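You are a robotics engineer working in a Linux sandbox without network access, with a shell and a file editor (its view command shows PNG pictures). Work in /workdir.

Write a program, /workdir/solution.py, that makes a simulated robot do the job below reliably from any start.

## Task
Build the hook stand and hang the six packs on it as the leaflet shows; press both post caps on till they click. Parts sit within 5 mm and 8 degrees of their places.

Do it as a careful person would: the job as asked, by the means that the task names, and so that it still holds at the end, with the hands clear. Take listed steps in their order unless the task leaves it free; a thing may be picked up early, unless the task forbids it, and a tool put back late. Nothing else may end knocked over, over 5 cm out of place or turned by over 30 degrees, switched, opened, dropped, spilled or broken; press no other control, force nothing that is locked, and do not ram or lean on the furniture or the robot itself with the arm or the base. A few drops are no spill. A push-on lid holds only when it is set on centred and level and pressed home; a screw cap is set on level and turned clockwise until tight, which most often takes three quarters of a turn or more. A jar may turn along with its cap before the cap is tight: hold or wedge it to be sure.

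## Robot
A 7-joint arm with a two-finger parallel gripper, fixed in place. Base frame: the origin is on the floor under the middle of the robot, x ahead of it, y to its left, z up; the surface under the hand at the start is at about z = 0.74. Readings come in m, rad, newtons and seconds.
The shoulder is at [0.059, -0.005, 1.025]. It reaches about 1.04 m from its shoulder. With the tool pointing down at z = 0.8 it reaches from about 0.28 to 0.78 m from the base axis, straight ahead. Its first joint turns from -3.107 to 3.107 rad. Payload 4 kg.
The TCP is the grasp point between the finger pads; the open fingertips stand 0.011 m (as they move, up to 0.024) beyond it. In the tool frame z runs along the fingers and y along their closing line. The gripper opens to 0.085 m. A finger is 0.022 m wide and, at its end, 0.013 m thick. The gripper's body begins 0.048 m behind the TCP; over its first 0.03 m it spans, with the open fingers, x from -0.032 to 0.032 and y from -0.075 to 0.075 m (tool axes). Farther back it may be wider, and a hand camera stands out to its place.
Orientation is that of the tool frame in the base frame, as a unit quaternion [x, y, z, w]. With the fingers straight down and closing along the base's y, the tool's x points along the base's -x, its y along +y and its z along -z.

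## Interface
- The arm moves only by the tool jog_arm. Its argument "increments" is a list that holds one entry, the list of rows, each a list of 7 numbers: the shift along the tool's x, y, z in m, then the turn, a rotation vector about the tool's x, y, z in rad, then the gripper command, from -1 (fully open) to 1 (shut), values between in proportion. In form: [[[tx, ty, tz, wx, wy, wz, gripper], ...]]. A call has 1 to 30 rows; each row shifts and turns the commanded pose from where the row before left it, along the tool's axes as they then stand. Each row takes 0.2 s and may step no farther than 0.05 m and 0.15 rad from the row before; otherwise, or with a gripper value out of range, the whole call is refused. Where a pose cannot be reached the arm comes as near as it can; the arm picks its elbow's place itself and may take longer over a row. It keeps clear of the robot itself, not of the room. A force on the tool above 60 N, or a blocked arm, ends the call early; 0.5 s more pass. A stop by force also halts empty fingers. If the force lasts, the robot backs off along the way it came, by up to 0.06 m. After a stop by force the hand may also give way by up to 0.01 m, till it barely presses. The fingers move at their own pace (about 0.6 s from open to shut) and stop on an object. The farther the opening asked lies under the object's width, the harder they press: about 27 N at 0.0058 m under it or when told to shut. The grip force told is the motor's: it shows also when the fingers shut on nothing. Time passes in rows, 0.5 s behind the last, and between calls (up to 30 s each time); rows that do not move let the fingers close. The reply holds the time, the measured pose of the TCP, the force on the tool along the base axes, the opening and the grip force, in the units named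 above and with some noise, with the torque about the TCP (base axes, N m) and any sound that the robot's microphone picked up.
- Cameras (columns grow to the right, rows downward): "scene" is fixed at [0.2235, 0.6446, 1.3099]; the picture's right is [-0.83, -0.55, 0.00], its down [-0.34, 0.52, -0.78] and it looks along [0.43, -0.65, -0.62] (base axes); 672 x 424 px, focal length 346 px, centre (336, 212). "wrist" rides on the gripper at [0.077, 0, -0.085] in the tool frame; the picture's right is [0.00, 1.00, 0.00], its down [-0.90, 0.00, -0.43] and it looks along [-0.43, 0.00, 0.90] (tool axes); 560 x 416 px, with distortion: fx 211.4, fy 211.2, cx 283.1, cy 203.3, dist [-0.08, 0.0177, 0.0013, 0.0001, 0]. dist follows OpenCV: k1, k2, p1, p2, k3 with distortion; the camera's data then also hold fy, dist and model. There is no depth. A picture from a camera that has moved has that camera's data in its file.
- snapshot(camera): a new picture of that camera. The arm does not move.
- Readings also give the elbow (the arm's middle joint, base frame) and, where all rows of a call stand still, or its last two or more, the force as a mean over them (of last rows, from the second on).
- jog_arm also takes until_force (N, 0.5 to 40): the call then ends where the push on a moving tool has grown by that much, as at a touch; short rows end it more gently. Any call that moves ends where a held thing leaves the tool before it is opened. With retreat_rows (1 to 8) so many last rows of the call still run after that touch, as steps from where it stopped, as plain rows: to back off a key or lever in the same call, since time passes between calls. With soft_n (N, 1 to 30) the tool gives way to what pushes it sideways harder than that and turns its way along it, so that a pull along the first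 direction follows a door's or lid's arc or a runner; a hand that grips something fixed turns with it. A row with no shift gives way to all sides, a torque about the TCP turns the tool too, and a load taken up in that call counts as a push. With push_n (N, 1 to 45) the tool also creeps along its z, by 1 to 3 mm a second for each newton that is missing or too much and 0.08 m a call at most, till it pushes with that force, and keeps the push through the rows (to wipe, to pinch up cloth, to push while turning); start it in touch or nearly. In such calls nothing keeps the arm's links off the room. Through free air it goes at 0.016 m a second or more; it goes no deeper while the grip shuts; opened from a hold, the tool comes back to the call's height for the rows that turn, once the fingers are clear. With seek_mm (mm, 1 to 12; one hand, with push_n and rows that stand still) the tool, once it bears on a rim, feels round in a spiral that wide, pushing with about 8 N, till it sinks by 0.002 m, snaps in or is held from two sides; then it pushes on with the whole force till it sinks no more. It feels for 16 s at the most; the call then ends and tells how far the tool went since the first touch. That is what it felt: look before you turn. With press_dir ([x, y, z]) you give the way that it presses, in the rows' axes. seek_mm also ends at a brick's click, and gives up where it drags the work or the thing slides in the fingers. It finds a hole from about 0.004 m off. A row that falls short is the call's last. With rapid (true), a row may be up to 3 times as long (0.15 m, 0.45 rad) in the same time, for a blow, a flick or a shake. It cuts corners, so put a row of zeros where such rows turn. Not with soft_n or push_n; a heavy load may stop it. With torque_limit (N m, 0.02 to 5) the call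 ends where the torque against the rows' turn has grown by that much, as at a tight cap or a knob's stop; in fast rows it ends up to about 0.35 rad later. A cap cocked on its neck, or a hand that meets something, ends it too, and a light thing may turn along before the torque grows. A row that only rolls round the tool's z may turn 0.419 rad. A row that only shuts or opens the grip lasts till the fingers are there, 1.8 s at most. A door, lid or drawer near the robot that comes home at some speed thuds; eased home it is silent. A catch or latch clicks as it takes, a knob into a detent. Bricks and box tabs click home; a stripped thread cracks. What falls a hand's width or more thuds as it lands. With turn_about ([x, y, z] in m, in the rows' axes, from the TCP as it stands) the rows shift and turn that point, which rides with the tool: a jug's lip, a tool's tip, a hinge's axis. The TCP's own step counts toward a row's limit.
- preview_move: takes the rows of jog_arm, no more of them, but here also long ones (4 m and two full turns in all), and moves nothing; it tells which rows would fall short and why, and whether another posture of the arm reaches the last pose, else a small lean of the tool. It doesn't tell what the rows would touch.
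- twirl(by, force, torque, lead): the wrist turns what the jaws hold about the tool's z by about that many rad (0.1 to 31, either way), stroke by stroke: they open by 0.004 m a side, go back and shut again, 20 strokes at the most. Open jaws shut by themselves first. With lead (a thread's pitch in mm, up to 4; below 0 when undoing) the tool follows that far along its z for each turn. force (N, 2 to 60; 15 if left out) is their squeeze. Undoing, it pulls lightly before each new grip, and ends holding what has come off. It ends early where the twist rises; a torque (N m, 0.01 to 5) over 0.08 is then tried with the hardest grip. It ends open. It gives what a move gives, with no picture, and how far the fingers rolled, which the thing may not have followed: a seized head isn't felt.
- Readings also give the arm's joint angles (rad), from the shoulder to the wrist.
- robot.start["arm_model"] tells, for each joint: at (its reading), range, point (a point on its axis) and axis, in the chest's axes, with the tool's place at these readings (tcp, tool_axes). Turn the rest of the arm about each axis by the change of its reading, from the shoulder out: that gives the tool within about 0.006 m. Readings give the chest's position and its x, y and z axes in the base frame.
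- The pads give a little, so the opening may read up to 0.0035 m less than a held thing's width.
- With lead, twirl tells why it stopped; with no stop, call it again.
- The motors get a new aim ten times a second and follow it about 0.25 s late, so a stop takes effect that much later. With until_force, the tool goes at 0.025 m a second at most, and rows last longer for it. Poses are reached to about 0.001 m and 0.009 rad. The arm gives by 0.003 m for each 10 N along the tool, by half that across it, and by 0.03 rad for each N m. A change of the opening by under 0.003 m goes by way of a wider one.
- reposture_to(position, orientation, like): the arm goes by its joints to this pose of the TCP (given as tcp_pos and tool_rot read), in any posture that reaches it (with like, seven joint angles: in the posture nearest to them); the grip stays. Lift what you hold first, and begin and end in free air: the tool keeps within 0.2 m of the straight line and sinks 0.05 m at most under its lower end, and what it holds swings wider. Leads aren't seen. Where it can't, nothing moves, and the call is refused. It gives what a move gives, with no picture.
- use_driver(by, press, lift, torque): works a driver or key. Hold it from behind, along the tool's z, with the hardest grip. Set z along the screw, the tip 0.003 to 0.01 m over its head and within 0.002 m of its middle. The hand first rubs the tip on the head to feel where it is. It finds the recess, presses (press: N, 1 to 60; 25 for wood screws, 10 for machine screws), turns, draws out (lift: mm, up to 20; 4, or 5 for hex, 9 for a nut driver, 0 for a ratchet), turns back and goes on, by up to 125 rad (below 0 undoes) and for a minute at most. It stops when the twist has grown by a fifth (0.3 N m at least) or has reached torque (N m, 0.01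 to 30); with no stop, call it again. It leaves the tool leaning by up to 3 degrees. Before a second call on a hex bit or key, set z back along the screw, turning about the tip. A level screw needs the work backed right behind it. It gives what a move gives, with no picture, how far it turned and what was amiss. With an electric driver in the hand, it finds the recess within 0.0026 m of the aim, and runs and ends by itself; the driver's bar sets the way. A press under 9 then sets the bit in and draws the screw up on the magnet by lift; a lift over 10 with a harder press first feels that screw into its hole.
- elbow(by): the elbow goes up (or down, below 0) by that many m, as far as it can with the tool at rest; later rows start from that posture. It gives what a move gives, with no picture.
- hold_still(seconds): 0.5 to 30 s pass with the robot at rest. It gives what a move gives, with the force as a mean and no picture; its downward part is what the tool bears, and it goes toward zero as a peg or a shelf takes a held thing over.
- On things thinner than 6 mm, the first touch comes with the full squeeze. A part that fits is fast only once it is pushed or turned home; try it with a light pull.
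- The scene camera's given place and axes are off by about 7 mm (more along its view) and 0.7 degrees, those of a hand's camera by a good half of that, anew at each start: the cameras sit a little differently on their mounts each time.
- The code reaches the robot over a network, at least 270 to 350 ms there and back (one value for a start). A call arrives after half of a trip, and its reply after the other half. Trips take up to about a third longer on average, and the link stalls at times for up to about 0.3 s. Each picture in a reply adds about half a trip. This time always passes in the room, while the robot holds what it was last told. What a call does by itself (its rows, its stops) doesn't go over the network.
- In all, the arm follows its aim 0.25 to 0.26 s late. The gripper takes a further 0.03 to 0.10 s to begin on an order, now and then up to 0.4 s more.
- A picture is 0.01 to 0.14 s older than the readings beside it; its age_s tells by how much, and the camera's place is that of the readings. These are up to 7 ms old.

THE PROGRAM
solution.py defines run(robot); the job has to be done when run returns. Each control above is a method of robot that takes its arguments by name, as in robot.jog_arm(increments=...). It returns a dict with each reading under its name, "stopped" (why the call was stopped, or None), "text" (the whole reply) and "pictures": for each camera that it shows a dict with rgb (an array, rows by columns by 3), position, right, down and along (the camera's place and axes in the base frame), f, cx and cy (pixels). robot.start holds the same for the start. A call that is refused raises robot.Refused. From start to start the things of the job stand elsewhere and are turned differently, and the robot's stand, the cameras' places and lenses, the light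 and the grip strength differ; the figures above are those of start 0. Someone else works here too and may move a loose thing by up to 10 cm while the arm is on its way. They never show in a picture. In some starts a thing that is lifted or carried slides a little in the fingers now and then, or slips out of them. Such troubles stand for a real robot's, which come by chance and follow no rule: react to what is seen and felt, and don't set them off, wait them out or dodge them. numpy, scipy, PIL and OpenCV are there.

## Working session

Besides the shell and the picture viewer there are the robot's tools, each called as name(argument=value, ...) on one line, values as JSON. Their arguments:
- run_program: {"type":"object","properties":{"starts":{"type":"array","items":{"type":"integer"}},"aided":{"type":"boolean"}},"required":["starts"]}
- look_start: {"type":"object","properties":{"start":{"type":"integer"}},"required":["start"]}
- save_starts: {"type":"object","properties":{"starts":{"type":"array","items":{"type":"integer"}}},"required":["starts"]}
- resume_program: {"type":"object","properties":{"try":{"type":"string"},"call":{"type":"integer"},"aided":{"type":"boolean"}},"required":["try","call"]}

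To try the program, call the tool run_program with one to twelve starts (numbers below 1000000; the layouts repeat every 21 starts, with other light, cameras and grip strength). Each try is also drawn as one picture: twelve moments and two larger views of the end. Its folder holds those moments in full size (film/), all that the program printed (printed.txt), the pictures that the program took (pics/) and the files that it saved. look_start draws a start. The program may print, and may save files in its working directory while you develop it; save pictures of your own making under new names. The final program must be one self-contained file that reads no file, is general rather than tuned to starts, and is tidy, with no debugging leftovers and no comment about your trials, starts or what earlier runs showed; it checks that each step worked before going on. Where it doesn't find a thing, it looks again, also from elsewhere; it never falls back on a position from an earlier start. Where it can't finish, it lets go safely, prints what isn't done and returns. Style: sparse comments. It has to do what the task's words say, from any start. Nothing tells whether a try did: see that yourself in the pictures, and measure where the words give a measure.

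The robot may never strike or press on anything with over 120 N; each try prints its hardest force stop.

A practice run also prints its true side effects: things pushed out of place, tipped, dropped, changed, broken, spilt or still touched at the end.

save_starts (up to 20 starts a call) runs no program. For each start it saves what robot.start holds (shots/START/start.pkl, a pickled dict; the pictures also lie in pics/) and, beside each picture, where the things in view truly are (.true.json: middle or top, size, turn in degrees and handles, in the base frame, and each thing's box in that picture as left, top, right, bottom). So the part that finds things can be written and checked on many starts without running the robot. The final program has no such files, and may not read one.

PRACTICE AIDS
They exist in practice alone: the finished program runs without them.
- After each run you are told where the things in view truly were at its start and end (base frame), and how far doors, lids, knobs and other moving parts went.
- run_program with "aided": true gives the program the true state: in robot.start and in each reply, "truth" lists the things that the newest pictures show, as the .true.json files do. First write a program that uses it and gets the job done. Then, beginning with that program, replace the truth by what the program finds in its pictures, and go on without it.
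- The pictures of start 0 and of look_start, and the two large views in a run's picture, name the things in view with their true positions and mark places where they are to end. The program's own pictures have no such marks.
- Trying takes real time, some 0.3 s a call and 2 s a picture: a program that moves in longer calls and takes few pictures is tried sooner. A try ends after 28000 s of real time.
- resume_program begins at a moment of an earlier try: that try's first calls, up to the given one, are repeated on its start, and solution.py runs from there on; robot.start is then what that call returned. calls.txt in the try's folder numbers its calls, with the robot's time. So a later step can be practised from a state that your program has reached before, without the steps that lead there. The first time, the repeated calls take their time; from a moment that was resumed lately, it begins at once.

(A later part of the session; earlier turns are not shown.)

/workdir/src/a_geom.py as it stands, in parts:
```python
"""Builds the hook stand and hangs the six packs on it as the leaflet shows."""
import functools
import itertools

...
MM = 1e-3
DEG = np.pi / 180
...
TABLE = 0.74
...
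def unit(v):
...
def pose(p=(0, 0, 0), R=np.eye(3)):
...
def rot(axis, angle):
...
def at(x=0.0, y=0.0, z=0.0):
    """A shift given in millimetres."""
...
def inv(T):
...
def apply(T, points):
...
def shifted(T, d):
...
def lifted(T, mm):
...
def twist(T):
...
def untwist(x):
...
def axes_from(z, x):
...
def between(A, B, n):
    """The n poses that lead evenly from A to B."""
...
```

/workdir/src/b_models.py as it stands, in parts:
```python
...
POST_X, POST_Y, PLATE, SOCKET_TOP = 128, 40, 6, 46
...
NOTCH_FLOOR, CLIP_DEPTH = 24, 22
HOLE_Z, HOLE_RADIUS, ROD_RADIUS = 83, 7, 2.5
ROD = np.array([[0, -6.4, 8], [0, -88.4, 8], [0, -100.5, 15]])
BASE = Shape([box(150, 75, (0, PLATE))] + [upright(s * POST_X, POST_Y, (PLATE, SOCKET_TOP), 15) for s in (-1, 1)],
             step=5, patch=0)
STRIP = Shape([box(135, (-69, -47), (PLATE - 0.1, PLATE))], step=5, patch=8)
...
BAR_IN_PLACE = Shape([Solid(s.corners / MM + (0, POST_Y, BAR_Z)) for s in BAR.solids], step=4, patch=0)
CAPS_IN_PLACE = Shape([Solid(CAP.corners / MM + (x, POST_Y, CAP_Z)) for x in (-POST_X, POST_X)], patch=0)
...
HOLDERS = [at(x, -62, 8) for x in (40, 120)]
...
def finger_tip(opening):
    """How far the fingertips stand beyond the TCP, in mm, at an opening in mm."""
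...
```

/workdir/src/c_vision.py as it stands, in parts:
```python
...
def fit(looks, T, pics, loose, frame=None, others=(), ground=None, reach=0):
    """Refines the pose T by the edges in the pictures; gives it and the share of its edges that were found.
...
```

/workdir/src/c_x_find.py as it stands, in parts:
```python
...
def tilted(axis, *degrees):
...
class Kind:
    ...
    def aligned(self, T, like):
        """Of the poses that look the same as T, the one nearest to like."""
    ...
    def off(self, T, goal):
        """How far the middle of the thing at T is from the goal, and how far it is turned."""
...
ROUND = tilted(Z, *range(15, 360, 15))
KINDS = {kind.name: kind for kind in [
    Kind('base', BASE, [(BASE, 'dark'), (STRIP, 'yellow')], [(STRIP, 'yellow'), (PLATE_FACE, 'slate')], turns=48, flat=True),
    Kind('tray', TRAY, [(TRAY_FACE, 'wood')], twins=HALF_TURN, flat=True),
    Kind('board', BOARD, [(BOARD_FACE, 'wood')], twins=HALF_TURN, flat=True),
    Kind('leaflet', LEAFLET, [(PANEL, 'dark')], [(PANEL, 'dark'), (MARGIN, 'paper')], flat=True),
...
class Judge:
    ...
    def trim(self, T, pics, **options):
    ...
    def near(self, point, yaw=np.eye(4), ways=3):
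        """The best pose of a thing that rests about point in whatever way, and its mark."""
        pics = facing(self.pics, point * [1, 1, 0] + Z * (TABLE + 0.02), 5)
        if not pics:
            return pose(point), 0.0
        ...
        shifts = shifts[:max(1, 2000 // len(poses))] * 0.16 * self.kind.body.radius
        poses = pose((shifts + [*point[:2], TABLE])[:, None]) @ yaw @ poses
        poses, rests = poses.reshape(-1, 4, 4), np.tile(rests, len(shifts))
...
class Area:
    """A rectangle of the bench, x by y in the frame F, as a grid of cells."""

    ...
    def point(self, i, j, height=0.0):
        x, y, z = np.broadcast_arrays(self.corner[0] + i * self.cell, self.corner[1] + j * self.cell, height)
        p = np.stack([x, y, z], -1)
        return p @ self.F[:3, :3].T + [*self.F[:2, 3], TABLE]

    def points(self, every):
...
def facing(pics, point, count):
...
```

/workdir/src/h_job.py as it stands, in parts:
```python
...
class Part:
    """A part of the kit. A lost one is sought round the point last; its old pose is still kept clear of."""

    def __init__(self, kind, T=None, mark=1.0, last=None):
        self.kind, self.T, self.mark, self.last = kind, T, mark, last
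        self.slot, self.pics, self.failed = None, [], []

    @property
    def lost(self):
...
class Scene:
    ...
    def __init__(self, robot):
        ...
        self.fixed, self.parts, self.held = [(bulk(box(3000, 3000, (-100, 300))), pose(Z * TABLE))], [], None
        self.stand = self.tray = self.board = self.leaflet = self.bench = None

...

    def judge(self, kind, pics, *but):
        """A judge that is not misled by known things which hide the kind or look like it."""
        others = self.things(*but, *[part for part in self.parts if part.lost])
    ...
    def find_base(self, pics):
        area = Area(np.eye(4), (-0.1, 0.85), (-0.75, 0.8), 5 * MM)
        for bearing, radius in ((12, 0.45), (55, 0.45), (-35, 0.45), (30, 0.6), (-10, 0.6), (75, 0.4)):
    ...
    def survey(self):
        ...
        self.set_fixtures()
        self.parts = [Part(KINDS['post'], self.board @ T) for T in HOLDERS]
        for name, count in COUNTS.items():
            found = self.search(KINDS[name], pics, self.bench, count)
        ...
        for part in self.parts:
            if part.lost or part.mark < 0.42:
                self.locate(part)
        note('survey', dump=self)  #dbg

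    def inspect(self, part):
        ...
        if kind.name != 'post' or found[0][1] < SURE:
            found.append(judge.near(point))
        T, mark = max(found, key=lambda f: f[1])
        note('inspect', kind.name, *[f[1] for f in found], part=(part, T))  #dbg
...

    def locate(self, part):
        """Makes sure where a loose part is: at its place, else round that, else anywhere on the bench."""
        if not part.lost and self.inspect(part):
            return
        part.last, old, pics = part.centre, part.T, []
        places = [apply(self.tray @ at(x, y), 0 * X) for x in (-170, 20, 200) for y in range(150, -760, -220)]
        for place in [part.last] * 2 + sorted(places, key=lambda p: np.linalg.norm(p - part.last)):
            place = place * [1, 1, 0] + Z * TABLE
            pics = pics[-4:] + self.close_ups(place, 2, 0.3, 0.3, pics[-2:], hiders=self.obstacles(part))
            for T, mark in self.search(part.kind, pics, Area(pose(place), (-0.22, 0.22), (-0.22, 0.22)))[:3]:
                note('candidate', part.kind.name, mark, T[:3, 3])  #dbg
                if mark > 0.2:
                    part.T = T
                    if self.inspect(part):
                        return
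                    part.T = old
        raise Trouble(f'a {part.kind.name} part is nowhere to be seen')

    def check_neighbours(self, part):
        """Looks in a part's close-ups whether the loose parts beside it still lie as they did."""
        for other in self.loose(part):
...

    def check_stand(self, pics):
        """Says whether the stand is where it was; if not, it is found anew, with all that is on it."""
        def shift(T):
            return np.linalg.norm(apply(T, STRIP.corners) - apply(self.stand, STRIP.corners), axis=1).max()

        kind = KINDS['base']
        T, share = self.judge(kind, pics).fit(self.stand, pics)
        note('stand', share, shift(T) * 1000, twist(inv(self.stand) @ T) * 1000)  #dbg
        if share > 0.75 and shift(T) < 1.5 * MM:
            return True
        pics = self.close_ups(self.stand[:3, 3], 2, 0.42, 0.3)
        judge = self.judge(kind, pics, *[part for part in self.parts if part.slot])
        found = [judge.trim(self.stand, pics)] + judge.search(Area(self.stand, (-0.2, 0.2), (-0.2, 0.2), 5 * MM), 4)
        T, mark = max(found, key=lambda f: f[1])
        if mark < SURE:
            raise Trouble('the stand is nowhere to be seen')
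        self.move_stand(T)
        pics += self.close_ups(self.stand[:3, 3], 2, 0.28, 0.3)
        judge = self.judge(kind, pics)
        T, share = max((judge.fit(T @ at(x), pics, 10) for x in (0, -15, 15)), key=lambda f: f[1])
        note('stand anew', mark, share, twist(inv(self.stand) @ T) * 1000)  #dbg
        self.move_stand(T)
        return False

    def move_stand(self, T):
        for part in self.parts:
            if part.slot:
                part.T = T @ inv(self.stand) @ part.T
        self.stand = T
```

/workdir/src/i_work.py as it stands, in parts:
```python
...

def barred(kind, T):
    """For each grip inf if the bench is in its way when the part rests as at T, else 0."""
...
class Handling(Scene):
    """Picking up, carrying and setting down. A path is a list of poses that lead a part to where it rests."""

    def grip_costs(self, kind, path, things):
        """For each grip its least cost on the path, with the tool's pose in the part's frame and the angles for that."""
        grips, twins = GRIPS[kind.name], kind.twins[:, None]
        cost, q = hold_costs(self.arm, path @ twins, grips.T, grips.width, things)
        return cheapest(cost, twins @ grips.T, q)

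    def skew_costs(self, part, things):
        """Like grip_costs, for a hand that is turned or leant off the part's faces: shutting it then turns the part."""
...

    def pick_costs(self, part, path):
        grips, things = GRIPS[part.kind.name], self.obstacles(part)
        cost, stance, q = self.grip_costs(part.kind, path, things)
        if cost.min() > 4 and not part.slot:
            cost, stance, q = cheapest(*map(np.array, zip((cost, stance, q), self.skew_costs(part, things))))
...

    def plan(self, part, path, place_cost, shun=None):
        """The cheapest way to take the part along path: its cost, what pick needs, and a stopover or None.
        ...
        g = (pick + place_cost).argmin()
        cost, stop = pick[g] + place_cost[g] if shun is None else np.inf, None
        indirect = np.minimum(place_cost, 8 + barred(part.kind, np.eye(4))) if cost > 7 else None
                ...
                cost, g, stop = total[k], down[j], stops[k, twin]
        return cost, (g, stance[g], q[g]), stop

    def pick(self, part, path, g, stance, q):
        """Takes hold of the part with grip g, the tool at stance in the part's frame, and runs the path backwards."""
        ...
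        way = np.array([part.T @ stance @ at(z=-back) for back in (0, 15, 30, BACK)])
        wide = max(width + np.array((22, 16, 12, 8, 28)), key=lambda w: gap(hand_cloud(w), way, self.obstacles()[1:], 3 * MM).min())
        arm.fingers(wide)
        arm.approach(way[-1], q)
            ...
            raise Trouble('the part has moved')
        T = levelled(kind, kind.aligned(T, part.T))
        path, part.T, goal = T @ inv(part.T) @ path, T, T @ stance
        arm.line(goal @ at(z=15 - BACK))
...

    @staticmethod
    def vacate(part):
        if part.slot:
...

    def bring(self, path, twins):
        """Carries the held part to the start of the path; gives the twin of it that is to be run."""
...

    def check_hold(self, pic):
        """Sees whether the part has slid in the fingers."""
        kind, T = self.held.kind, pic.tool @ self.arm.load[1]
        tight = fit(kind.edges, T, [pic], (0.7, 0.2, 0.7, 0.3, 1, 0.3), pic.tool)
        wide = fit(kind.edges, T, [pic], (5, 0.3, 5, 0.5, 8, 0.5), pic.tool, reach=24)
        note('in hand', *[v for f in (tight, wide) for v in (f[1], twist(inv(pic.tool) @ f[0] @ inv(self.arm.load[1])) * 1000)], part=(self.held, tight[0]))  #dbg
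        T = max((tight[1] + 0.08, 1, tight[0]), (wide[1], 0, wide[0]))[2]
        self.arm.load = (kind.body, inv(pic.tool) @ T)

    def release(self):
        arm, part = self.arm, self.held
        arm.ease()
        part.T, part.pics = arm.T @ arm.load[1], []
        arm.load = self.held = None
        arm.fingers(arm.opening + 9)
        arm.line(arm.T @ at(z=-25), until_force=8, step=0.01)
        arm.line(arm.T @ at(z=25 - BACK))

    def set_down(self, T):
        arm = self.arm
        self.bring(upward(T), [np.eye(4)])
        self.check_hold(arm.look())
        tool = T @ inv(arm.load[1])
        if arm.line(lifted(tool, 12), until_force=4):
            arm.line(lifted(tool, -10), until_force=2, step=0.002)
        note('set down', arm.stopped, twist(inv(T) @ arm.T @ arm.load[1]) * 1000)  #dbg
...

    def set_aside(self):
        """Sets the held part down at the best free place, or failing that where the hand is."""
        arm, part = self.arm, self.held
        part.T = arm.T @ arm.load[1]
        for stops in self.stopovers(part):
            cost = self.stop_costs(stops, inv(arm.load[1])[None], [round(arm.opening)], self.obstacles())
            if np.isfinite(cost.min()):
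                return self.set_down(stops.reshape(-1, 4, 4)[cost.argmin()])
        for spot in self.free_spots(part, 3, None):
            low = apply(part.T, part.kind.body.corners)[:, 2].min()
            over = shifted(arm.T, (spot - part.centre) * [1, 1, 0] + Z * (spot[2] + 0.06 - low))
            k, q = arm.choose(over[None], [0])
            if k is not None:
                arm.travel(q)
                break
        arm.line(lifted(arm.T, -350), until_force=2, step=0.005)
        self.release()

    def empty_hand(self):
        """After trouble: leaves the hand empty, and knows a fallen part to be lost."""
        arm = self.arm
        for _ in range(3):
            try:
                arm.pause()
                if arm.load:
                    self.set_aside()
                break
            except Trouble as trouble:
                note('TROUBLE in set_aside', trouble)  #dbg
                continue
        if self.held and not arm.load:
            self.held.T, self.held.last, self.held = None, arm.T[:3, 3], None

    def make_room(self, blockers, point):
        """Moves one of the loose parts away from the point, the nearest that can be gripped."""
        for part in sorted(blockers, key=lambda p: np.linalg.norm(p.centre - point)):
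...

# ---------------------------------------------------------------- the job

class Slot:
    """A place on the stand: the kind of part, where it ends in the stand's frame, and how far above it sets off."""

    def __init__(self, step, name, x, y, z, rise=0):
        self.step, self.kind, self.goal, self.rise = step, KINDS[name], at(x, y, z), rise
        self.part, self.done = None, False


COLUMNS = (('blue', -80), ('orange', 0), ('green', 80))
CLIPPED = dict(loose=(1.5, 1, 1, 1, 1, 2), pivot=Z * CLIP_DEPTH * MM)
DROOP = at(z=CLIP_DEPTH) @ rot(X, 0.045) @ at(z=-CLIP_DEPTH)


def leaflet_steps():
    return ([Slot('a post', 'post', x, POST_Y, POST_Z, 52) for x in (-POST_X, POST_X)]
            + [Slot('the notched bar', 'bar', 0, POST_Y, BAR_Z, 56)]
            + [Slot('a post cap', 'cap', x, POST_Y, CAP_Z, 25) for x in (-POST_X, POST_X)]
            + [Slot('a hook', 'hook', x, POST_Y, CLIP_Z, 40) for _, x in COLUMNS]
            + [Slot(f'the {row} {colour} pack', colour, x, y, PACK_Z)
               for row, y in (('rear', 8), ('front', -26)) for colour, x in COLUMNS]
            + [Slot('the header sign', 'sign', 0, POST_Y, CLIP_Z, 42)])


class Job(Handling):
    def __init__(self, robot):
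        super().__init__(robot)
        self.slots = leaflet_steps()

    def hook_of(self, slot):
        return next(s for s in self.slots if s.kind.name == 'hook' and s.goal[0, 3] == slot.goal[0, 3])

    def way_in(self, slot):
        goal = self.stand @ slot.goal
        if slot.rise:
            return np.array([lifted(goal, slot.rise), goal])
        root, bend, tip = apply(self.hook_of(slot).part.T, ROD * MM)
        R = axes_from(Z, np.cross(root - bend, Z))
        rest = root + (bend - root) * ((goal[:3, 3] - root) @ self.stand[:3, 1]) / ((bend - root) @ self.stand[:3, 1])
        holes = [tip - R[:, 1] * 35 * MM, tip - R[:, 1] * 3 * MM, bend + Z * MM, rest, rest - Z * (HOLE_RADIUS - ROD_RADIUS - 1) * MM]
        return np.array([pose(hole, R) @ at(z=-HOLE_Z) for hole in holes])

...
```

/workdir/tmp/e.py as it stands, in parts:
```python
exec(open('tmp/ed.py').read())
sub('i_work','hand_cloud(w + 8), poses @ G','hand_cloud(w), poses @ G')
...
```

```bash
cd /workdir; for r in 105 106 108 109 110 112 115 119 122 123; do echo -n "$r: "; grep ' thread ' runs/012_start$r/log.txt | sed 's/.* thread None.*/ok/; s/.*stopped in row \([0-9]*\)[^[]*\(\[[^]]*\]\).*/\2/' | tr '\n' ' '; echo; done; grep -h ' thread stop' runs/012_start112/log.txt | head -1; python - <<'E'
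exec(open('/workdir/tmp/dev.py').read())
R=Rec('012_start112'); print(R.calls[367][2]['text']); print([k for k in R.calls[367][2]])
E
```

```text
105: ok ok ok ok ok ok ok ok [1.5 -33.7 7.4] 
106: ok ok ok ok ok ok [0.1 0.9 4.2] ok ok ok ok ok ok 
108: ok ok ok ok ok 
109: ok ok ok ok ok ok ok ok 
110: ok ok ok ok ok ok ok 
112: [-0.1 -61.0 2.1] [1.3 -61.4 2.5] [-0.3 -61.6 3.0] [-0.5 -61.5 2.2] [-0.1 -61.9 2.9] ok ok ok ok ok ok 
115: ok ok ok ok ok ok ok ok 
119: ok ok ok ok ok ok ok 
122: ok ok ok ok ok ok 
123: ok ok ok ok ok ok ok ok ok ok 
368 869s c128 w21 thread stopped in row 7: the force on the tool changed by as much as was asked; the commanded pose now lies on the row's line, as far along as the tool got [-0.1 -61.0 2.1] [-0.600 -0.500 -0.500] 
time_s: 869.2
tcp_pos: [0.4005, -0.1676, 0.8926]
tool_rot: [0.915, -0.354, 0.179, 0.07]
contact_force: [-0.6, -0.5, -0.5]
ft_torque: [-0.03, 0.01, 0.01]
opening: 0.0499
finger_force: 30.1
joint angles: [-0.213, 0.209, 0.15, 2.32, 0.421, 0.278, -0.77]
elbow: [0.1439, -0.0228, 1.4378]
joints allow a turn about the tool's z of: [4.014, -4.712]
chest position: [-0.0001, 0.0001, 1.0249]
chest axes: [[1.0, 0.0, 0.0], [0.0, 1.0, 0.0], [0.0, 0.0, 1.0]]
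stopped in row 7: the force on the tool changed by as much as was asked; the commanded pose now lies on the row's line, as far along as the tool got
['stopped', 'text', 'time_s', 'tcp_pos', 'tool_rot', 'contact_force', 'ft_torque', 'opening', 'finger_force', 'joint angles', 'elbow', "joints allow a turn about the tool's z of", 'chest position', 'chest axes', 'stopped in row 7', 'truth', 'pictures']
```

```bash
cd /workdir; cat tmp/t5.py; ls tmp/*.pkl | tr '\n' ' '; ls shots | tr '\n' ' '
```

```text
import time; t=time.time()
exec(open('tmp/dev.py').read())
exec(open('tmp/fake.py').read().split('\n',1)[1])
for n in eval(sys.argv[1]):
    F=pickle.load(open(f'tmp/found{n}.pkl','rb')); D=dict(F); j=Job(Fake(n))
    j.stand,j.tray,j.board,j.leaflet=[D[k] for k in('base','tray','board','leaflet')]; j.set_fixtures()
    th=things(pickle.load(open(f'runs/007_start{n}/data.pkl','rb'))); F=F[:4]+[f for f in F[4:] if 'FALSE' not in err(KINDS[f[0]],f[1],th)]
    j.parts=[Part(KINDS['post'],j.board@T) for T in HOLDERS]+[Part(KINDS[k],T) for k,T in F[4:]]
    for p in j.parts: p.T=levelled(p.kind,p.T)
    out=[]; t=time.time()
    for p in j.parts:
        if p.kind.name=='cap': p.T=pose(p.centre)@pose(-CAP.centre)
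        if p.kind.name not in('post','bar','sign'):
            a,b=(j.grip_costs(p.kind,upward(p.T),j.fixed+[(BASE,j.stand)]+x)[0].min() for x in ([],[(SITE,j.stand)]))
            if b>a+2.5:
                c,h,stop=j.plan(p,upward(p.T),np.zeros(len(GRIPS[p.kind.name].T)),j.stand[:3,3]); out.append(f'[clear {p.kind.name} {a:.1f} {b:.1f} {c:.1f}]')
                if stop is not None: p.T=stop
    for s in j.slots:
        loose=[p for p in j.parts if p.kind is s.kind and not p.slot]
        if not loose: s.part=Part(s.kind,j.way_in(s)[-1]); s.part.slot=s; j.parts.append(s.part); continue
        pc=j.grip_costs(s.kind,j.way_in(s),j.obstacles())[0]
        plans=[j.plan(p,upward(p.T),pc) for p in loose]; k=int(np.argmin([p[0] for p in plans])); c,(g,tw,q),stop=plans[k]; p=loose[k]
        out.append(f"{s.kind.name[:2]}{np.isfinite(pc).sum()}:{c:.1f}{'R' if stop is not None else ''}@{np.arccos(-GRIPS[s.kind.name].T[g][2,2])/DEG:.0f}")
        for _ in range(3):
            if stop is None: break
            p.T=stop; c,(g,tw,q),stop=j.plan(p,upward(p.T),pc); out[-1]+=f">{c:.1f}@{np.arccos(-GRIPS[s.kind.name].T[g][2,2])/DEG:.0f}"
        p.T=j.way_in(s)[-1]@(DROOP if s.kind.name=='hook' else np.eye(4)); p.slot=s; s.part=p
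    print(n,round(time.time()-t),' '.join(out),flush=True)
tmp/colours.pkl tmp/fix0.pkl tmp/fix1.pkl tmp/fix10.pkl tmp/fix14.pkl tmp/fix15.pkl tmp/fix17.pkl tmp/fix18.pkl tmp/fix2.pkl tmp/fix20.pkl tmp/fix3.pkl tmp/fix5.pkl tmp/fix7.pkl tmp/found0.pkl tmp/found1.pkl tmp/found10.pkl tmp/found14.pkl tmp/found15.pkl tmp/found17.pkl tmp/found18.pkl tmp/found2.pkl tmp/found20.pkl tmp/found3.pkl tmp/found5.pkl tmp/found7.pkl tmp/inhand.pkl tmp/inhand_rows.pkl 0 1 10 11 12 13 14 15 16 17 18 19 2 20 21 22 3 4 42 5 6 7 8 9 
```

```bash
cd /workdir; export OMP_NUM_THREADS=1; cat runs/012_*/log.txt | awk '$5=="placed" && $6=="hook"{printf "%s/%s ",$8,$9}'; echo; cat runs/012_*/log.txt | awk '$5=="placed" && ($6=="post"||$6=="bar"||$6=="cap"){printf "%s%s/%s ",substr($6,1,1),$8,$9}'; echo; python - <<'E'
exec(open('tmp/ed.py').read())
sub('a_geom',"import functools\n","import contextlib\nimport functools\n")
# floors of searches
sub('c_x_find',"""        \"\"\"The best pose of a thing that rests about point in whatever way, and its mark.\"\"\"
        pics = facing(self.pics, point * [1, 1, 0] + Z * (TABLE + 0.02), 5)
""","""        \"\"\"The best pose of a thing that rests on about that point in whatever way, and its mark.\"\"\"
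        pics = facing(self.pics, point + Z * 0.02, 5)
""")
sub('c_x_find',"pose((shifts + [*point[:2], TABLE])[:, None])","pose((shifts + point)[:, None])")
sub('c_x_find',"""        p = np.stack([x, y, z], -1)
        return p @ self.F[:3, :3].T + [*self.F[:2, 3], TABLE]
""","""        return np.stack([x, y, z], -1) @ self.F[:3, :3].T + self.F[:3, 3]
""")
sub('c_x_find','"""A rectangle of the bench, x by y in the frame F, as a grid of cells."""','"""A level rectangle, x by y in the frame F, as a grid of cells."""')
sub('h_job',"Area(np.eye(4), (-0.1, 0.85)","Area(pose(Z * TABLE), (-0.1, 0.85)")
sub('h_job',"""            found.append(judge.near(point))
""","""            low = apply(part.T, kind.body.corners)[:, 2].min()
            found.append(judge.near(np.r_[point[:2], low if low > TABLE + 0.06 else TABLE]))
""")
sub('h_job',"""        self.slot, self.pics, self.failed = None, [], []
""","""        self.slot, self.pics, self.failed = None, [], []
        self.doubts = 0 if kind.name in ('post', 'bar', 'sign') else 6
""")
sub('h_job',"""    \"\"\"A part of the kit. A lost one is sought round the point last; its old pose is still kept clear of.\"\"\"
""","""    \"\"\"A part of the kit. A lost one is sought round the point last; its old pose is still kept clear of.

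    doubts counts down the tries that are left to get it out of the stand's way.
    \"\"\"
""")
sub('h_job',"self.stand = self.tray = self.board = self.leaflet = self.bench = None","self.stand = self.top = self.tray = self.board = self.leaflet = self.bench = None")
sub('h_job',"""        self.parts = [Part(KINDS['post'], self.board @ T) for T in HOLDERS]
""","""        self.top, self.parts = self.stand, [Part(KINDS['post'], self.board @ T) for T in HOLDERS]
""")
sub('h_job',"""            if part.lost or part.mark < 0.42:
                self.locate(part)
""","""            if part.lost or part.mark < 0.42:
                with contextlib.suppress(Trouble):
                    self.locate(part)
""")
s=open('src/h_job.py').read()
a=s.index("    def locate(self, part):"); b=s.index("    def check_neighbours")
s=s[:a]+'''    def locate(self, part):
        """Makes sure where a loose part is: at its place, else round that, on top of the stand or anywhere on the bench."""
        if not part.lost and self.inspect(part):
            return
        part.last, part.doubts, old, pics = part.centre, 6, part.T, []
        below, aloft = np.r_[part.last[:2], TABLE], apply(self.stand, Z * 0.17)
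        places = [apply(self.tray @ at(x, y), 0 * X) for x in (-170, 20, 200) for y in range(150, -760, -220)]
        places = [aloft] * self.has('bar') + sorted(places, key=lambda p: np.linalg.norm(p - below))
        for place, slant in [(below, 0.3), (below, 0.75)] + [(place, 0.3) for place in places]:
            pics = pics[-4:] + self.close_ups(place, 2, 0.3, slant, pics[-2:], hiders=self.obstacles(part))
            for T, mark in self.search(part.kind, pics, Area(pose(place), (-0.22, 0.22), (-0.22, 0.22)))[:3]:
                note('candidate', part.kind.name, mark, T[:3, 3])  #dbg
                if mark > 0.2:
                    part.T = T
                    if self.inspect(part):
                        return
                    part.T = old
        raise Trouble(f'a {part.kind.name} part is nowhere to be seen')

'''+s[b:]
a=s.index("    def check_stand(self, pics):")
s=s[:a]+'''    def check_stand(self, pics):
        """Says whether the stand is where it was; if not, it is found anew, with all that is on it."""
        kind = KINDS['base']
        T, share = self.judge(kind, pics).fit(self.stand, pics)
        shift = np.linalg.norm(apply(T, STRIP.corners) - apply(self.stand, STRIP.corners), axis=1).max()
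        note('stand', share, shift * 1000, twist(inv(self.stand) @ T) * 1000)  #dbg
        if share > 0.65 and shift < (3 if self.has('bar') else 1.5) * MM:
            return True
        pics = self.close_ups(self.stand[:3, 3], 2, 0.42, 0.3)
        T, share = self.judge(kind, pics).fit(self.stand, pics, 10)
        if share < 0.7:
            judge = self.judge(kind, pics, *[part for part in self.parts if part.slot])
            found = [judge.trim(self.stand, pics)] + judge.search(Area(self.stand, (-0.2, 0.2), (-0.2, 0.2), 5 * MM), 4)
            T, mark = max(found, key=lambda f: f[1])
            if mark < 0.25:
                raise Trouble('the stand is nowhere to be seen')
        self.move_stand(T)
        pics += self.close_ups(self.stand[:3, 3], 2, 0.3, 0.3)
        judge = self.judge(kind, pics)
        T, share = max((judge.fit(self.stand @ at(x), pics, 10) for x in (0, -15, 15)), key=lambda f: f[1])
        note('stand anew', share, twist(inv(self.stand) @ T) * 1000)  #dbg
        if share > 0.55:
            self.move_stand(T)
        self.follow_lean(pics)
        return False

    def move_stand(self, T):
        self.move_top(T @ inv(self.stand) @ self.top)
        self.stand = T

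    def move_top(self, T):
        motion, self.top = untwist(twist(T @ inv(self.top))), untwist(twist(T))
        for part in self.parts:
            if part.slot:
                part.T = motion @ part.T

    def follow_lean(self, pics):
        """The posts have play in their sockets, so the top of the stand leans as it is loaded."""
        if self.has('cap') < 2:
            return
        others = self.things(*[part for part in self.parts if part.kind.name in ('post', 'bar', 'cap')])
        others += [(self.arm.load[0], pic.tool @ self.arm.load[1]) for pic in pics if self.arm.load]
        pivot = at(0, POST_Y, 27)
        frames = [self.top @ pivot @ lean for lean in tilted(X, 0, 1.2, -1.2)]
        T, share = max((fit([(BAR_IN_PLACE, 'dark'), (CAPS_IN_PLACE, 'red')], F @ inv(pivot), pics,
                            (1.5, 0.1, 0.1, 0.7, 0.05, 0.5), F, others) for F in frames), key=lambda f: f[1])
        note('lean', share, apply(inv(self.stand) @ T, np.array([0, 40, 172]) * MM) * 1000)  #dbg
        if share > 0.3:
            self.move_top(T)
'''
open('src/h_job.py','w').write(s)
sub('h_job',"""    def judge(self, kind, pics, *but):
""","""    def has(self, name):
        \"\"\"How many parts of that kind are on the stand.\"\"\"
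        return sum(part.kind.name == name for part in self.parts if part.slot)

    def judge(self, kind, pics, *but):
""")
E
```

```text
0.61/0.38 1.15/0.29 1.11/0.44 1.33/0.43 1.86/0.64 1.62/0.63 1.38/0.31 1.46/0.45 1.71/0.68 1.11/0.48 1.13/0.69 1.33/0.60 0.62/0.35 0.94/0.21 1.59/0.49 0.53/0.20 1.08/0.40 1.86/0.70 0.86/0.68 0.87/0.36 1.28/0.57 1.15/0.90 1.56/0.88 1.90/0.99 0.38/0.25 1.10/0.47 1.61/0.80 1.14/0.48 1.54/0.58 2.13/0.84 
p1.03/0.51 p0.87/0.05 b0.57/0.17 c0.81/0.26 c0.78/0.64 p1.18/0.17 p0.99/0.51 b0.72/0.92 c0.97/0.15 c0.81/0.49 p0.67/0.34 p0.91/0.22 b0.73/1.25 c1.23/0.87 c1.21/0.61 p0.71/0.21 p0.44/1.02 b0.55/1.91 c1.28/0.52 c0.77/1.23 p1.09/0.37 p1.14/0.17 b0.58/0.63 c0.79/0.31 c0.84/0.75 p0.46/0.08 p0.61/0.30 b0.67/0.92 c0.54/1.61 c1.29/1.25 p1.25/0.17 p1.44/0.15 b0.71/1.19 c1.14/0.12 c1.20/0.83 p0.83/0.99 p1.05/0.17 b0.51/0.62 c1.28/0.33 c1.24/1.08 p0.52/1.23 p0.84/0.13 b0.84/0.53 c0.70/0.59 c0.73/0.56 p0.76/0.04 p0.85/0.17 b0.60/1.34 c0.96/0.54 c1.11/0.69 
```

```bash
cd /workdir; export OMP_NUM_THREADS=1; python - <<'E'
exec(open('tmp/ed.py').read())
s=open('src/i_work.py').read()
def swap(s,a,b,new):
    i=s.index(a); j=s.index(b,i) if b else len(s)
    return s[:i]+new+s[j:]
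s=swap(s,"    def grip_costs(self","    def skew_costs",'''    def grip_costs(self, kind, path, things):
        """For each grip its least cost on the path, with the tool's pose in the part's frame and the angles for that."""
        grips, twins = GRIPS[kind.name], kind.twins[:, None]
        cost, q = hold_costs(self.arm, path @ twins, grips.T, grips.width, things)
        return cheapest(cost, twins @ grips.T, q)

''')
s=swap(s,"    def pick_costs(self","        if cost.min() > 4 and",'''    def pick_costs(self, part, path, *gone):
        grips, things = GRIPS[part.kind.name], self.obstacles(part, *gone)
        cost, stance, q = self.grip_costs(part.kind, path, things)
''')
s=swap(s,"    def plan(self","        cost, stop = pick[g]",'''    def plan(self, part, pick, place_cost, shun):
        """The cheapest way to bring the part on: its cost, the first grip, and a stopover or None.

        pick and place_cost are what each grip costs where the part is and where it is to go.
        """
        grips, things = GRIPS[part.kind.name], self.obstacles(part) + [(SITE, self.stand)]
        g = (pick + np.minimum(place_cost, 99)).argmin()
''')
s=s.replace("        return cost, (g, stance[g], q[g]), stop\n","        return cost, g, stop\n")
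s=s.replace("""        T = levelled(kind, kind.aligned(T, part.T))
""","""        T = turned_like(kind, T, part.T) if part.slot else levelled(kind, kind.aligned(T, part.T))
""")
s=s.replace('''def barred(kind, T):''','''def turned_like(kind, T, like):
    middle = pose(kind.body.centre)
    return pose((T @ middle)[:3, 3], like[:3, :3]) @ inv(middle)


def barred(kind, T):''')
s=s.replace("""        wide = max(width + np.array((22, 16, 12, 8, 28)), key=lambda w: gap(hand_cloud(w), way, self.obstacles()[1:], 3 * MM).min())
""","""        wide = self.roomiest(width + np.array((22, 16, 12, 8, 28)), way)
""")
s=s.replace('''    def pick(self, part, path, g, stance, q):''','''    def roomiest(self, openings, way):
        """The first of the openings that leaves the hand room on its way, else the one that leaves most."""
        return max(openings, key=lambda w: gap(hand_cloud(w), way, self.obstacles()[1:], 3.5 * MM).min())

    def pick(self, part, path, g, stance, q):''')
s=swap(s,"    @staticmethod\n    def vacate","    def bring(",'''    def vacate(self, part):
        if part.slot:
            part.slot.part, part.slot.done, self.shaken = None, False, True
        part.slot = None

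''')
s=swap(s,"    def check_hold(","    def set_down(",'''    def check_hold(self, pic):
        """Sees whether the part has slid in the fingers, as it would along its weight."""
        kind, tool = self.held.kind, pic.tool
        T, down = tool @ self.arm.load[1], unit(tool[:3, 1] * tool[2, 1] - Z)
        tight, share = fit(kind.edges, T, [pic], (0.7, 0.2, 0.7, 0.3, 1, 0.3), tool)
        found = [(share + 0.06, tight)]
        for mm, shift, spin, reach, favour in [(0, 5, 8, 24, 0.0)] + [(mm, 2, 1.5, 8, 0.03) for mm in (0, 5, 10, 14)]:
            A, share = fit(kind.edges, shifted(T, down * mm * MM), [pic], (shift, 0.3, shift, 0.3, spin, 0.3), tool, reach=reach)
            if share > 0.4:
                found.append((share + favour, A))
        share, best = max(found, key=lambda f: f[0] - 15 * kind.off(f[1], T)[0])
        note('in hand', found[0][0], share, twist(inv(tool) @ best @ inv(self.arm.load[1])) * 1000, part=(self.held, best))  #dbg
        self.arm.load = (kind.body, inv(tool) @ best)

    def release(self):
        arm, part = self.arm, self.held
        arm.ease()
        part.T, part.pics = arm.T @ arm.load[1], []
        wide = self.roomiest(arm.opening + np.array((10, 8, 6)), arm.T @ np.array([at(z=-back) for back in (0, 15, 30)]))
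        arm.load = self.held = None
        arm.fingers(wide)
        arm.line(arm.T @ at(z=-25), until_force=8, step=0.01)
        arm.line(arm.T @ at(z=25 - BACK))

''')
s=swap(s,"    def set_aside(","\n\n# ---------------------------------------------------------------- the job",'''    def set_aside(self):
        """Sets the held part down at the best free place, if need be in a way in which it will tip over."""
        arm, part = self.arm, self.held
        part.T, part.doubts = arm.T @ arm.load[1], 3
        for stops in self.stopovers(part):
            cost = self.stop_costs(stops, inv(arm.load[1])[None], [round(arm.opening)], self.obstacles())
            if np.isfinite(cost.min()):
                return self.set_down(stops.reshape(-1, 4, 4)[cost.argmin()])
        low = apply(part.T, part.kind.body.corners)[:, 2].min()
        poses = np.array([pose(spot + Z * (0.06 - low)) @ rot(Z, yaw) @ pose(-part.centre * [1, 1, 0]) @ arm.T
                          for spot in self.free_spots(part, 4, None) for yaw in np.arange(8) * np.pi / 4])
        k, q = arm.choose(poses, np.arange(len(poses)) // 8 * 0.3)
        if k is not None:
            arm.travel(q)
        self.let_down()

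    def let_down(self):
        self.arm.line(lifted(self.arm.T, -400), until_force=2, step=0.005)
        self.release()

    def empty_hand(self):
        """After trouble: leaves the hand empty. Gives the part that fell from it, if one did."""
        arm = self.arm
        for put in (self.set_aside, self.set_aside, self.let_down):
            with contextlib.suppress(Trouble):
                arm.pause()
                if arm.load:
                    put()
            if not arm.load:
                break
        fallen, self.held, arm.load = self.held, None, None
        if fallen:
            fallen.T, fallen.last = None, arm.T[:3, 3]
        return fallen
''')
s=s.replace('''    """Picking up, carrying and setting down. A path is a list of poses that lead a part to where it rests."""
''','''    """Picking up, carrying and setting down. A path is a list of poses that lead a part to where it rests."""

    def __init__(self, robot):
        super().__init__(robot)
        self.shaken = False
''')
s=swap(s,"class Slot:",None,'''class Slot:
    """A place on the stand: the kind of part, where it ends in the stand's frame, and how far above it sets off."""

    def __init__(self, step, name, x, y, z, rise=0):
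        self.step, self.kind, self.goal, self.rise = step, KINDS[name], at(x, y, z), rise
        self.hangs, self.clips, self.column = not rise, name in ('hook', 'sign'), x
        self.part, self.done = None, False


COLUMNS = (('blue', -80), ('orange', 0), ('green', 80))
CLIPPED = dict(loose=(1.5, 1, 1, 1, 1, 2), pivot=Z * CLIP_DEPTH * MM)
DROOP = at(z=CLIP_DEPTH) @ rot(X, 0.045) @ at(z=-CLIP_DEPTH)
SLIDE = 15 * MM


def leaflet_steps():
    return ([Slot('a post', 'post', x, POST_Y, POST_Z, 52) for x in (-POST_X, POST_X)]
            + [Slot('the notched bar', 'bar', 0, POST_Y, BAR_Z, 56)]
            + [Slot('a post cap', 'cap', x, POST_Y, CAP_Z, 25) for x in (-POST_X, POST_X)]
            + [Slot('a hook', 'hook', x, POST_Y, CLIP_Z, 40) for _, x in COLUMNS]
            + [Slot(f'the {row} {colour} pack', colour, x, y, PACK_Z)
               for row, y in (('rear', 9), ('front', -25)) for colour, x in COLUMNS]
            + [Slot('the header sign', 'sign', 0, POST_Y, CLIP_Z, 42)])


class Job(Handling):
    def __init__(self, robot):
        super().__init__(robot)
        self.slots = leaflet_steps()

    def hook_of(self, slot):
        return next(s.part for s in self.slots if s.kind.name == 'hook' and s.column == slot.column)

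    def later(self, slot):
        return [s.part for s in self.slots[self.slots.index(slot) + 1:] if s.part]

    def in_front(self, slot):
        """The packs that have to be off before the slot can be filled or emptied."""
        return [part for part in self.later(slot) if part.slot.hangs and part.slot.column == slot.column]

    def way_in(self, slot):
        if not slot.hangs:
            return self.top @ slot.goal @ np.array([at(z=slot.rise), at()])
        root, bend, tip, rest = apply(self.hook_of(slot).T, np.r_[ROD, [(0, slot.goal[1, 3] / MM - POST_Y, ROD[0, 2])]] * MM)
        R = axes_from(Z, np.cross(root - bend, Z))
        holes = [tip - R[:, 1] * 35 * MM, tip - R[:, 1] * 3 * MM, bend + Z * MM, rest, rest - Z * (HOLE_RADIUS - ROD_RADIUS - 1) * MM]
        return np.array([pose(hole, R) @ at(z=-HOLE_Z) for hole in holes])

    def way_out(self, part):
        """The path by which a part came to where it is."""
        if not part.slot:
            return upward(part.T)
        if not part.slot.hangs:
            return np.array([lifted(part.T, part.slot.rise), part.T])
        return np.array([*(part.kind.aligned(T, part.T) for T in self.way_in(part.slot)[:3]), lifted(part.T, 4), part.T])

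    def blocker(self, cost, point, suspects):
        """One of the fewest suspects whose going brings cost(*gone) down; those on the stand go only if they must."""
        far = {part: np.linalg.norm(part.centre - point) - part.kind.body.radius for part in suspects if not part.lost
               and (not part.slot or part.slot.hangs or part.slot.clips)}
        gone = sorted([part for part in sorted(far, key=far.get)[:9] if far[part] < 0.17],
                      key=lambda part: (self.slots.index(part.slot) if part.slot else 99, -far[part]))
        least = cost(*gone)
        for part in list(gone) if np.isfinite(least) else ():
            others = [other for other in gone if other is not part]
            now = cost(*others)
            if now < (30 if part.slot else max(least + 3, 7)):
                gone, least = others, now if part.slot else least
        return gone[-1] if gone and np.isfinite(least) else None

    def take(self, part, place_cost, shun=None, depth=0):
        """Picks the part up, or else moves what is in its way; says whether it is now held as place_cost wishes."""
        path = self.way_out(part)
        pick, stance, q = self.pick_costs(part, path)
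        if pick.min() > 9 and depth < 2:
            other = self.blocker(lambda *gone: self.pick_costs(part, path, *gone)[0].min(), part.centre,
                                 [other for other in self.parts if other is not part
                                  and not (part.slot and part.slot.hangs and other is self.hook_of(part.slot))])
            note('blocked', part.kind.name, pick.min(), other and other.kind.name)  #dbg
            if other:
                self.move(other, part.centre, depth + 1)
                return False
        if not np.isfinite(pick.min()):
            raise Trouble('there is no room for the hand')
        cost, g, stop = self.plan(part, pick, place_cost, shun)
        note('plan', part.kind.name, cost, g, stop is not None, np.isfinite(place_cost).sum(), place_cost.min())  #dbg
        self.pick(part, path, g, stance[g], q[g])
        if stop is not None:
            self.set_down(stop)
        elif not np.isfinite(cost):
            self.set_aside()
        return self.held is not None

    def move(self, part, point, depth=0):
        """Takes a step towards having the part stand free, away from the point."""
        if part.slot:
            part = ([part] + self.in_front(part.slot))[-1]
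        else:
            self.locate(part)
            self.check_neighbours(part)
        note('move', part.kind.name, bool(part.slot))  #dbg
        self.take(part, np.zeros(len(GRIPS[part.kind.name].T)), point, depth)

    def fetch(self, slot):
        """Takes a step towards having a part for the slot in hand; says whether it is, and held so that it can go in."""
        def place_costs(*gone):
            return self.grip_costs(kind, way_in, self.obstacles(*gone))[0]

        def effort(part):
            if part.lost:
                return 60
            pick = self.pick_costs(part, upward(part.T))[0]
            return min((pick + place_cost).min(), pick.min() + 8, 50)

        kind, way_in = slot.kind, self.way_in(slot)
        choice, place_cost = [part for part in self.loose() if part.kind is kind], place_costs()
        part = min(choice, key=effort) if len(choice) > 1 else choice[0]
        self.locate(part)
        self.check_neighbours(part)
        place_cost, point = place_costs(part), apply(way_in[-1], kind.body.centre)
        other = next((other for other in self.loose(part) if not other.lost
                      and gap(shape_cloud(kind.body), way_in, [(other.kind.body, other.T)]).min() < 8 * MM), None)
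        if not other and place_cost.min() > 7:
            other = self.blocker(lambda *gone: place_costs(part, *gone).min(), point, self.loose(part) + self.later(slot))
        if other:
            self.move(other, point)
            return False
        if not np.isfinite(place_cost.min()):
            raise Trouble('the hand cannot get to its place')
        return self.take(part, place_cost)

    def push_in(self, slot, tools):
        """Pushes the held part down into its slot; says whether it got to the bottom, as far as touch can tell."""
        def push(aside):
            arm.line(shifted(tools[-1], along * aside + down * SLIDE), until_force=22 if cap else 10, step=0.004)
            note('in', aside * 1000, bool(arm.stopped), twist(inv(tools[-1]) @ arm.T) * 1000, arm.force, arm.clicked)  #dbg
            return short()

        def probe(aside):
            arm.line(*[shifted(tools[-1], along * x - down * (max(depths.values()) + 7 * MM))
                       for x in ((arm.aim[:3, 3] - tools[-1, :3, 3]) @ along, aside)], until_force=10, step=0.005)
            return push(aside)

        def short():
            return (tools[-1, :3, 3] - arm.T[:3, 3]) @ down

        arm, cap, along, down = self.arm, slot.kind.name == 'cap', self.top[:3, 0], -self.top[:3, 2]
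        arm.clicked = False
        depths = {0: push(0)}
        if not arm.stopped:
            return False
        if cap and arm.clicked:
            return True
        if slot.clips and 3 * MM < depths[0] < SLIDE:
            # Either it stands on a tooth of the bar or it has slid in the fingers.
            for aside in np.array((4, -4, 8, -8)) * MM:
                depths[aside] = probe(aside)
                if depths[aside] < depths[0] - 3 * MM:
                    return True
            return probe(0) < max(depths.values()) - 2 * MM
        if short() > 3 * MM:
            arm.jog(np.zeros((3, 6)), push_n=14, seek_mm=5, press_dir=(down @ arm.T[:3, :3]).tolist())
            note('seek', arm.stopped, short() * 1000, arm.force, arm.clicked)  #dbg
        return arm.clicked or short() < 6 * MM if cap else short() < SLIDE

    def thread(self, tools):
        """Runs the held pack along its hook; says whether it got to its place."""
        arm = self.arm
        before = between(tools[0], tools[1], 4)[2]
        if arm.line(before, until_force=3):
            arm.settle(before, [0 * X, apply(arm.load[1], Z * HOLE_Z * MM)])
        arm.line(*tools[1:], until_force=3, step=0.005)
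        note('thread', bool(arm.stopped), (arm.T[:3, 3] - tools[-1, :3, 3]) @ self.stand[:3, :3] * 1000, arm.force)  #dbg
        return np.linalg.norm(arm.T[:2, 3] - tools[-1, :2, 3]) < 2 * MM

    def seat(self, slot):
        arm, sure = self.arm, False
        for _ in range(3):
            twin = self.bring(self.way_in(slot), slot.kind.twins)
            pic = arm.look()
            self.check_hold(pic)
            if not sure and not self.check_stand([pic]):
                sure = True
                continue
            tools = self.way_in(slot) @ twin @ inv(arm.load[1])
            arm.line(tools[0], until_force=5)
            if not slot.hangs:
                arm.settle(tools[0], [0 * X, arm.load[1][:3, 3]])
            if self.thread(tools) if slot.hangs else self.push_in(slot, tools):
                slot.part, self.held.slot = self.held, slot
                return self.release()
            arm.pause()
            behind = [T for T in tools[-2::-1] if not slot.hangs or (T[:3, 3] - arm.T[:3, 3]) @ self.stand[:3, 1] < 0]
            arm.line(*behind or [tools[0]], until_force=15, step=0.01)
            sure = False
        raise Trouble('the part does not go in')

    def press(self, slot):
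        """Presses a cap home with the shut fingertips."""
        arm, grip = self.arm, at(z=20 + finger_tip(0)) @ rot(X, np.pi)
        paths = upward(self.top @ slot.goal) @ np.array(ROUND)[:, None]
        cost, q = hold_costs(arm, paths, grip[None], [0], self.obstacles(slot.part))
        k = cost[:, 0].argmin()
        if not np.isfinite(cost[k, 0]):
            raise Trouble('the cap is out of reach')
        arm.fingers(0)
        arm.approach(paths[k, 0] @ grip, q[k, 0])
        arm.line(lifted(paths[k, 1], -14) @ grip, until_force=35, step=0.004)
        note('press', arm.stopped, (arm.T[2, 3] - (paths[k, 1] @ grip)[2, 3]) * 1000, arm.force, arm.clicked)  #dbg
        arm.line(paths[k, 0] @ grip)

    def sight(self, slot, pics, *starts):
        """Where the pictures show a slot's part, its mark, and whether it sits well."""
        kind, goal = slot.kind, self.way_in(slot)[-1] @ (DROOP if slot.kind.name == 'hook' else at(z=-slot.hangs))
        judge = self.judge(kind, pics, slot.part)
        T, mark = max([judge.trim(goal, pics, **(CLIPPED if slot.clips else {}))] + [judge.trim(T, pics) for T in starts],
                      key=lambda f: f[1])
        far, angle = kind.off(T, goal)
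        note('sight', kind.name, mark, far * 1000, angle / DEG, twist(inv(goal) @ kind.aligned(T, goal)) * 1000, part=(slot.part, T))  #dbg
        good = mark > 0.2 and far < 3.8 * MM and angle < 5.5 * DEG
        if slot.hangs and angle < 25 * DEG:
            T = turned_like(kind, T, goal)
        return goal if good and kind.name != 'hook' else T, mark, good

    def verify(self, slot, pics):
        """Sees whether a part sits in its slot, from more sides if need be; one that is not there at all is lost."""
        part = slot.part
        for again in (False, True):
            if again:
                pics = pics + self.portraits(part, 2, 0.8, pics)
                self.check_stand(pics)
            self.follow_lean(pics)
            if slot.hangs:
                hook = self.hook_of(slot)
                T, mark, good = self.sight(hook.slot, pics)
                hook.T = T if good else hook.T
            T, mark, slot.done = self.sight(slot, pics, *[part.T] * again)
            if slot.done:
                break
        part.T, part.pics = T, pics
        if mark < 0.2:
            for other in self.in_front(slot) * (slot.kind.name == 'hook') + [part]:
                self.vacate(other)
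                other.T, other.last = None, other.centre

    def fill(self, slot):
        """Takes the next step towards having the slot filled."""
        note('---', slot.step)  #dbg
        if slot.part or self.in_front(slot):
            return self.move(slot.part or self.in_front(slot)[-1], self.stand[:3, 3])
        if not self.fetch(slot):
            return
        self.seat(slot)
        cap = slot.kind.name == 'cap'
        for _ in range(2):
            if cap and not self.arm.clicked:
                self.press(slot)
        clicked, pics = self.arm.clicked, self.portraits(slot.part, 2, 0.7)
        self.verify(slot, pics)
        if cap and slot.part:
            slot.done = clicked
        for other in self.slots:
            if other.hangs and other.done and other is not slot and abs(other.column - slot.column) < 100:
                _, mark, good = self.sight(other, pics)
                self.shaken |= mark > 0.35 and not good
        self.shaken |= all(s.done for s in self.slots)

    def review(self):
        """Looks over all that hangs on the bar."""
        note('review')  #dbg
        for slot in self.slots:
            if slot.clips and slot.part:
                pics = self.portraits(slot.part, 2, 0.7)
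                for part in [slot.part] + self.in_front(slot):
                    if part.slot:
                        self.verify(part.slot, pics)
        self.shaken = False

    def endangered(self, part):
        """Whether a loose part is where the stand will be, or could hardly be gripped once that is up."""
        if np.linalg.norm(part.centre - self.stand[:3, 3]) > 0.33:
            return False
        free, built = (self.grip_costs(part.kind, upward(part.T), self.fixed + [(BASE, self.stand)] + site)[0].min()
                       for site in ([], [(SITE, self.stand)]))
        note('site', part.kind.name, free, built)  #dbg
        return built > free + 2.5 or gap(shape_cloud(part.kind.body), part.T[None], [(SITE, self.stand)])[0] < 10 * MM

    def advance(self):
        """Does the next thing that needs doing."""
        for part in self.loose():
            if part.doubts and not part.lost:
                part.doubts = part.doubts - 1 if self.endangered(part) else 0
                if part.doubts:
                    return self.move(part, self.stand[:3, 3])
        if self.shaken:
            return self.review()
        self.fill(next(slot for slot in self.slots if not slot.done))

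    def build(self):
        most, patience = 0, 30
        while self.shaken or not all(slot.done for slot in self.slots):
            try:
                self.advance()
            except Trouble as trouble:
                note('TROUBLE', trouble, self.arm.stopped)  #dbg
                patience, self.shaken, fallen = patience - 2, True, self.empty_hand()
                if patience < 0:
                    raise
                if fallen:
                    with contextlib.suppress(Trouble):
                        self.locate(fallen)
            done = sum(slot.done for slot in self.slots)
            most, patience = (done, 30) if done > most else (most, patience - 1)
            if patience < -5:
                raise Trouble('the work gets no further')

    def withdraw(self):
        """Lets go of what is held and takes the hand up, clear of everything."""
        self.empty_hand()
        if self.stand is not None:
            self.arm.view(self.stand[:3, 3], 0.48)


def run(robot):
    job = Job(robot)
    try:
        job.survey()
        job.build()
    except Trouble as trouble:
        print(f'Stopped: {trouble}. Not done:', ', '.join(slot.step for slot in job.slots if not slot.done))
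    try:
        job.withdraw()
    except Trouble as trouble:
        print(f'The hand could not be taken clear: {trouble}.')
''')
open('src/i_work.py','w').write(s)
E
python - <<'E'
exec(open('/workdir/tmp/dev.py').read()); print('ok')
E
```

```text
ok
```

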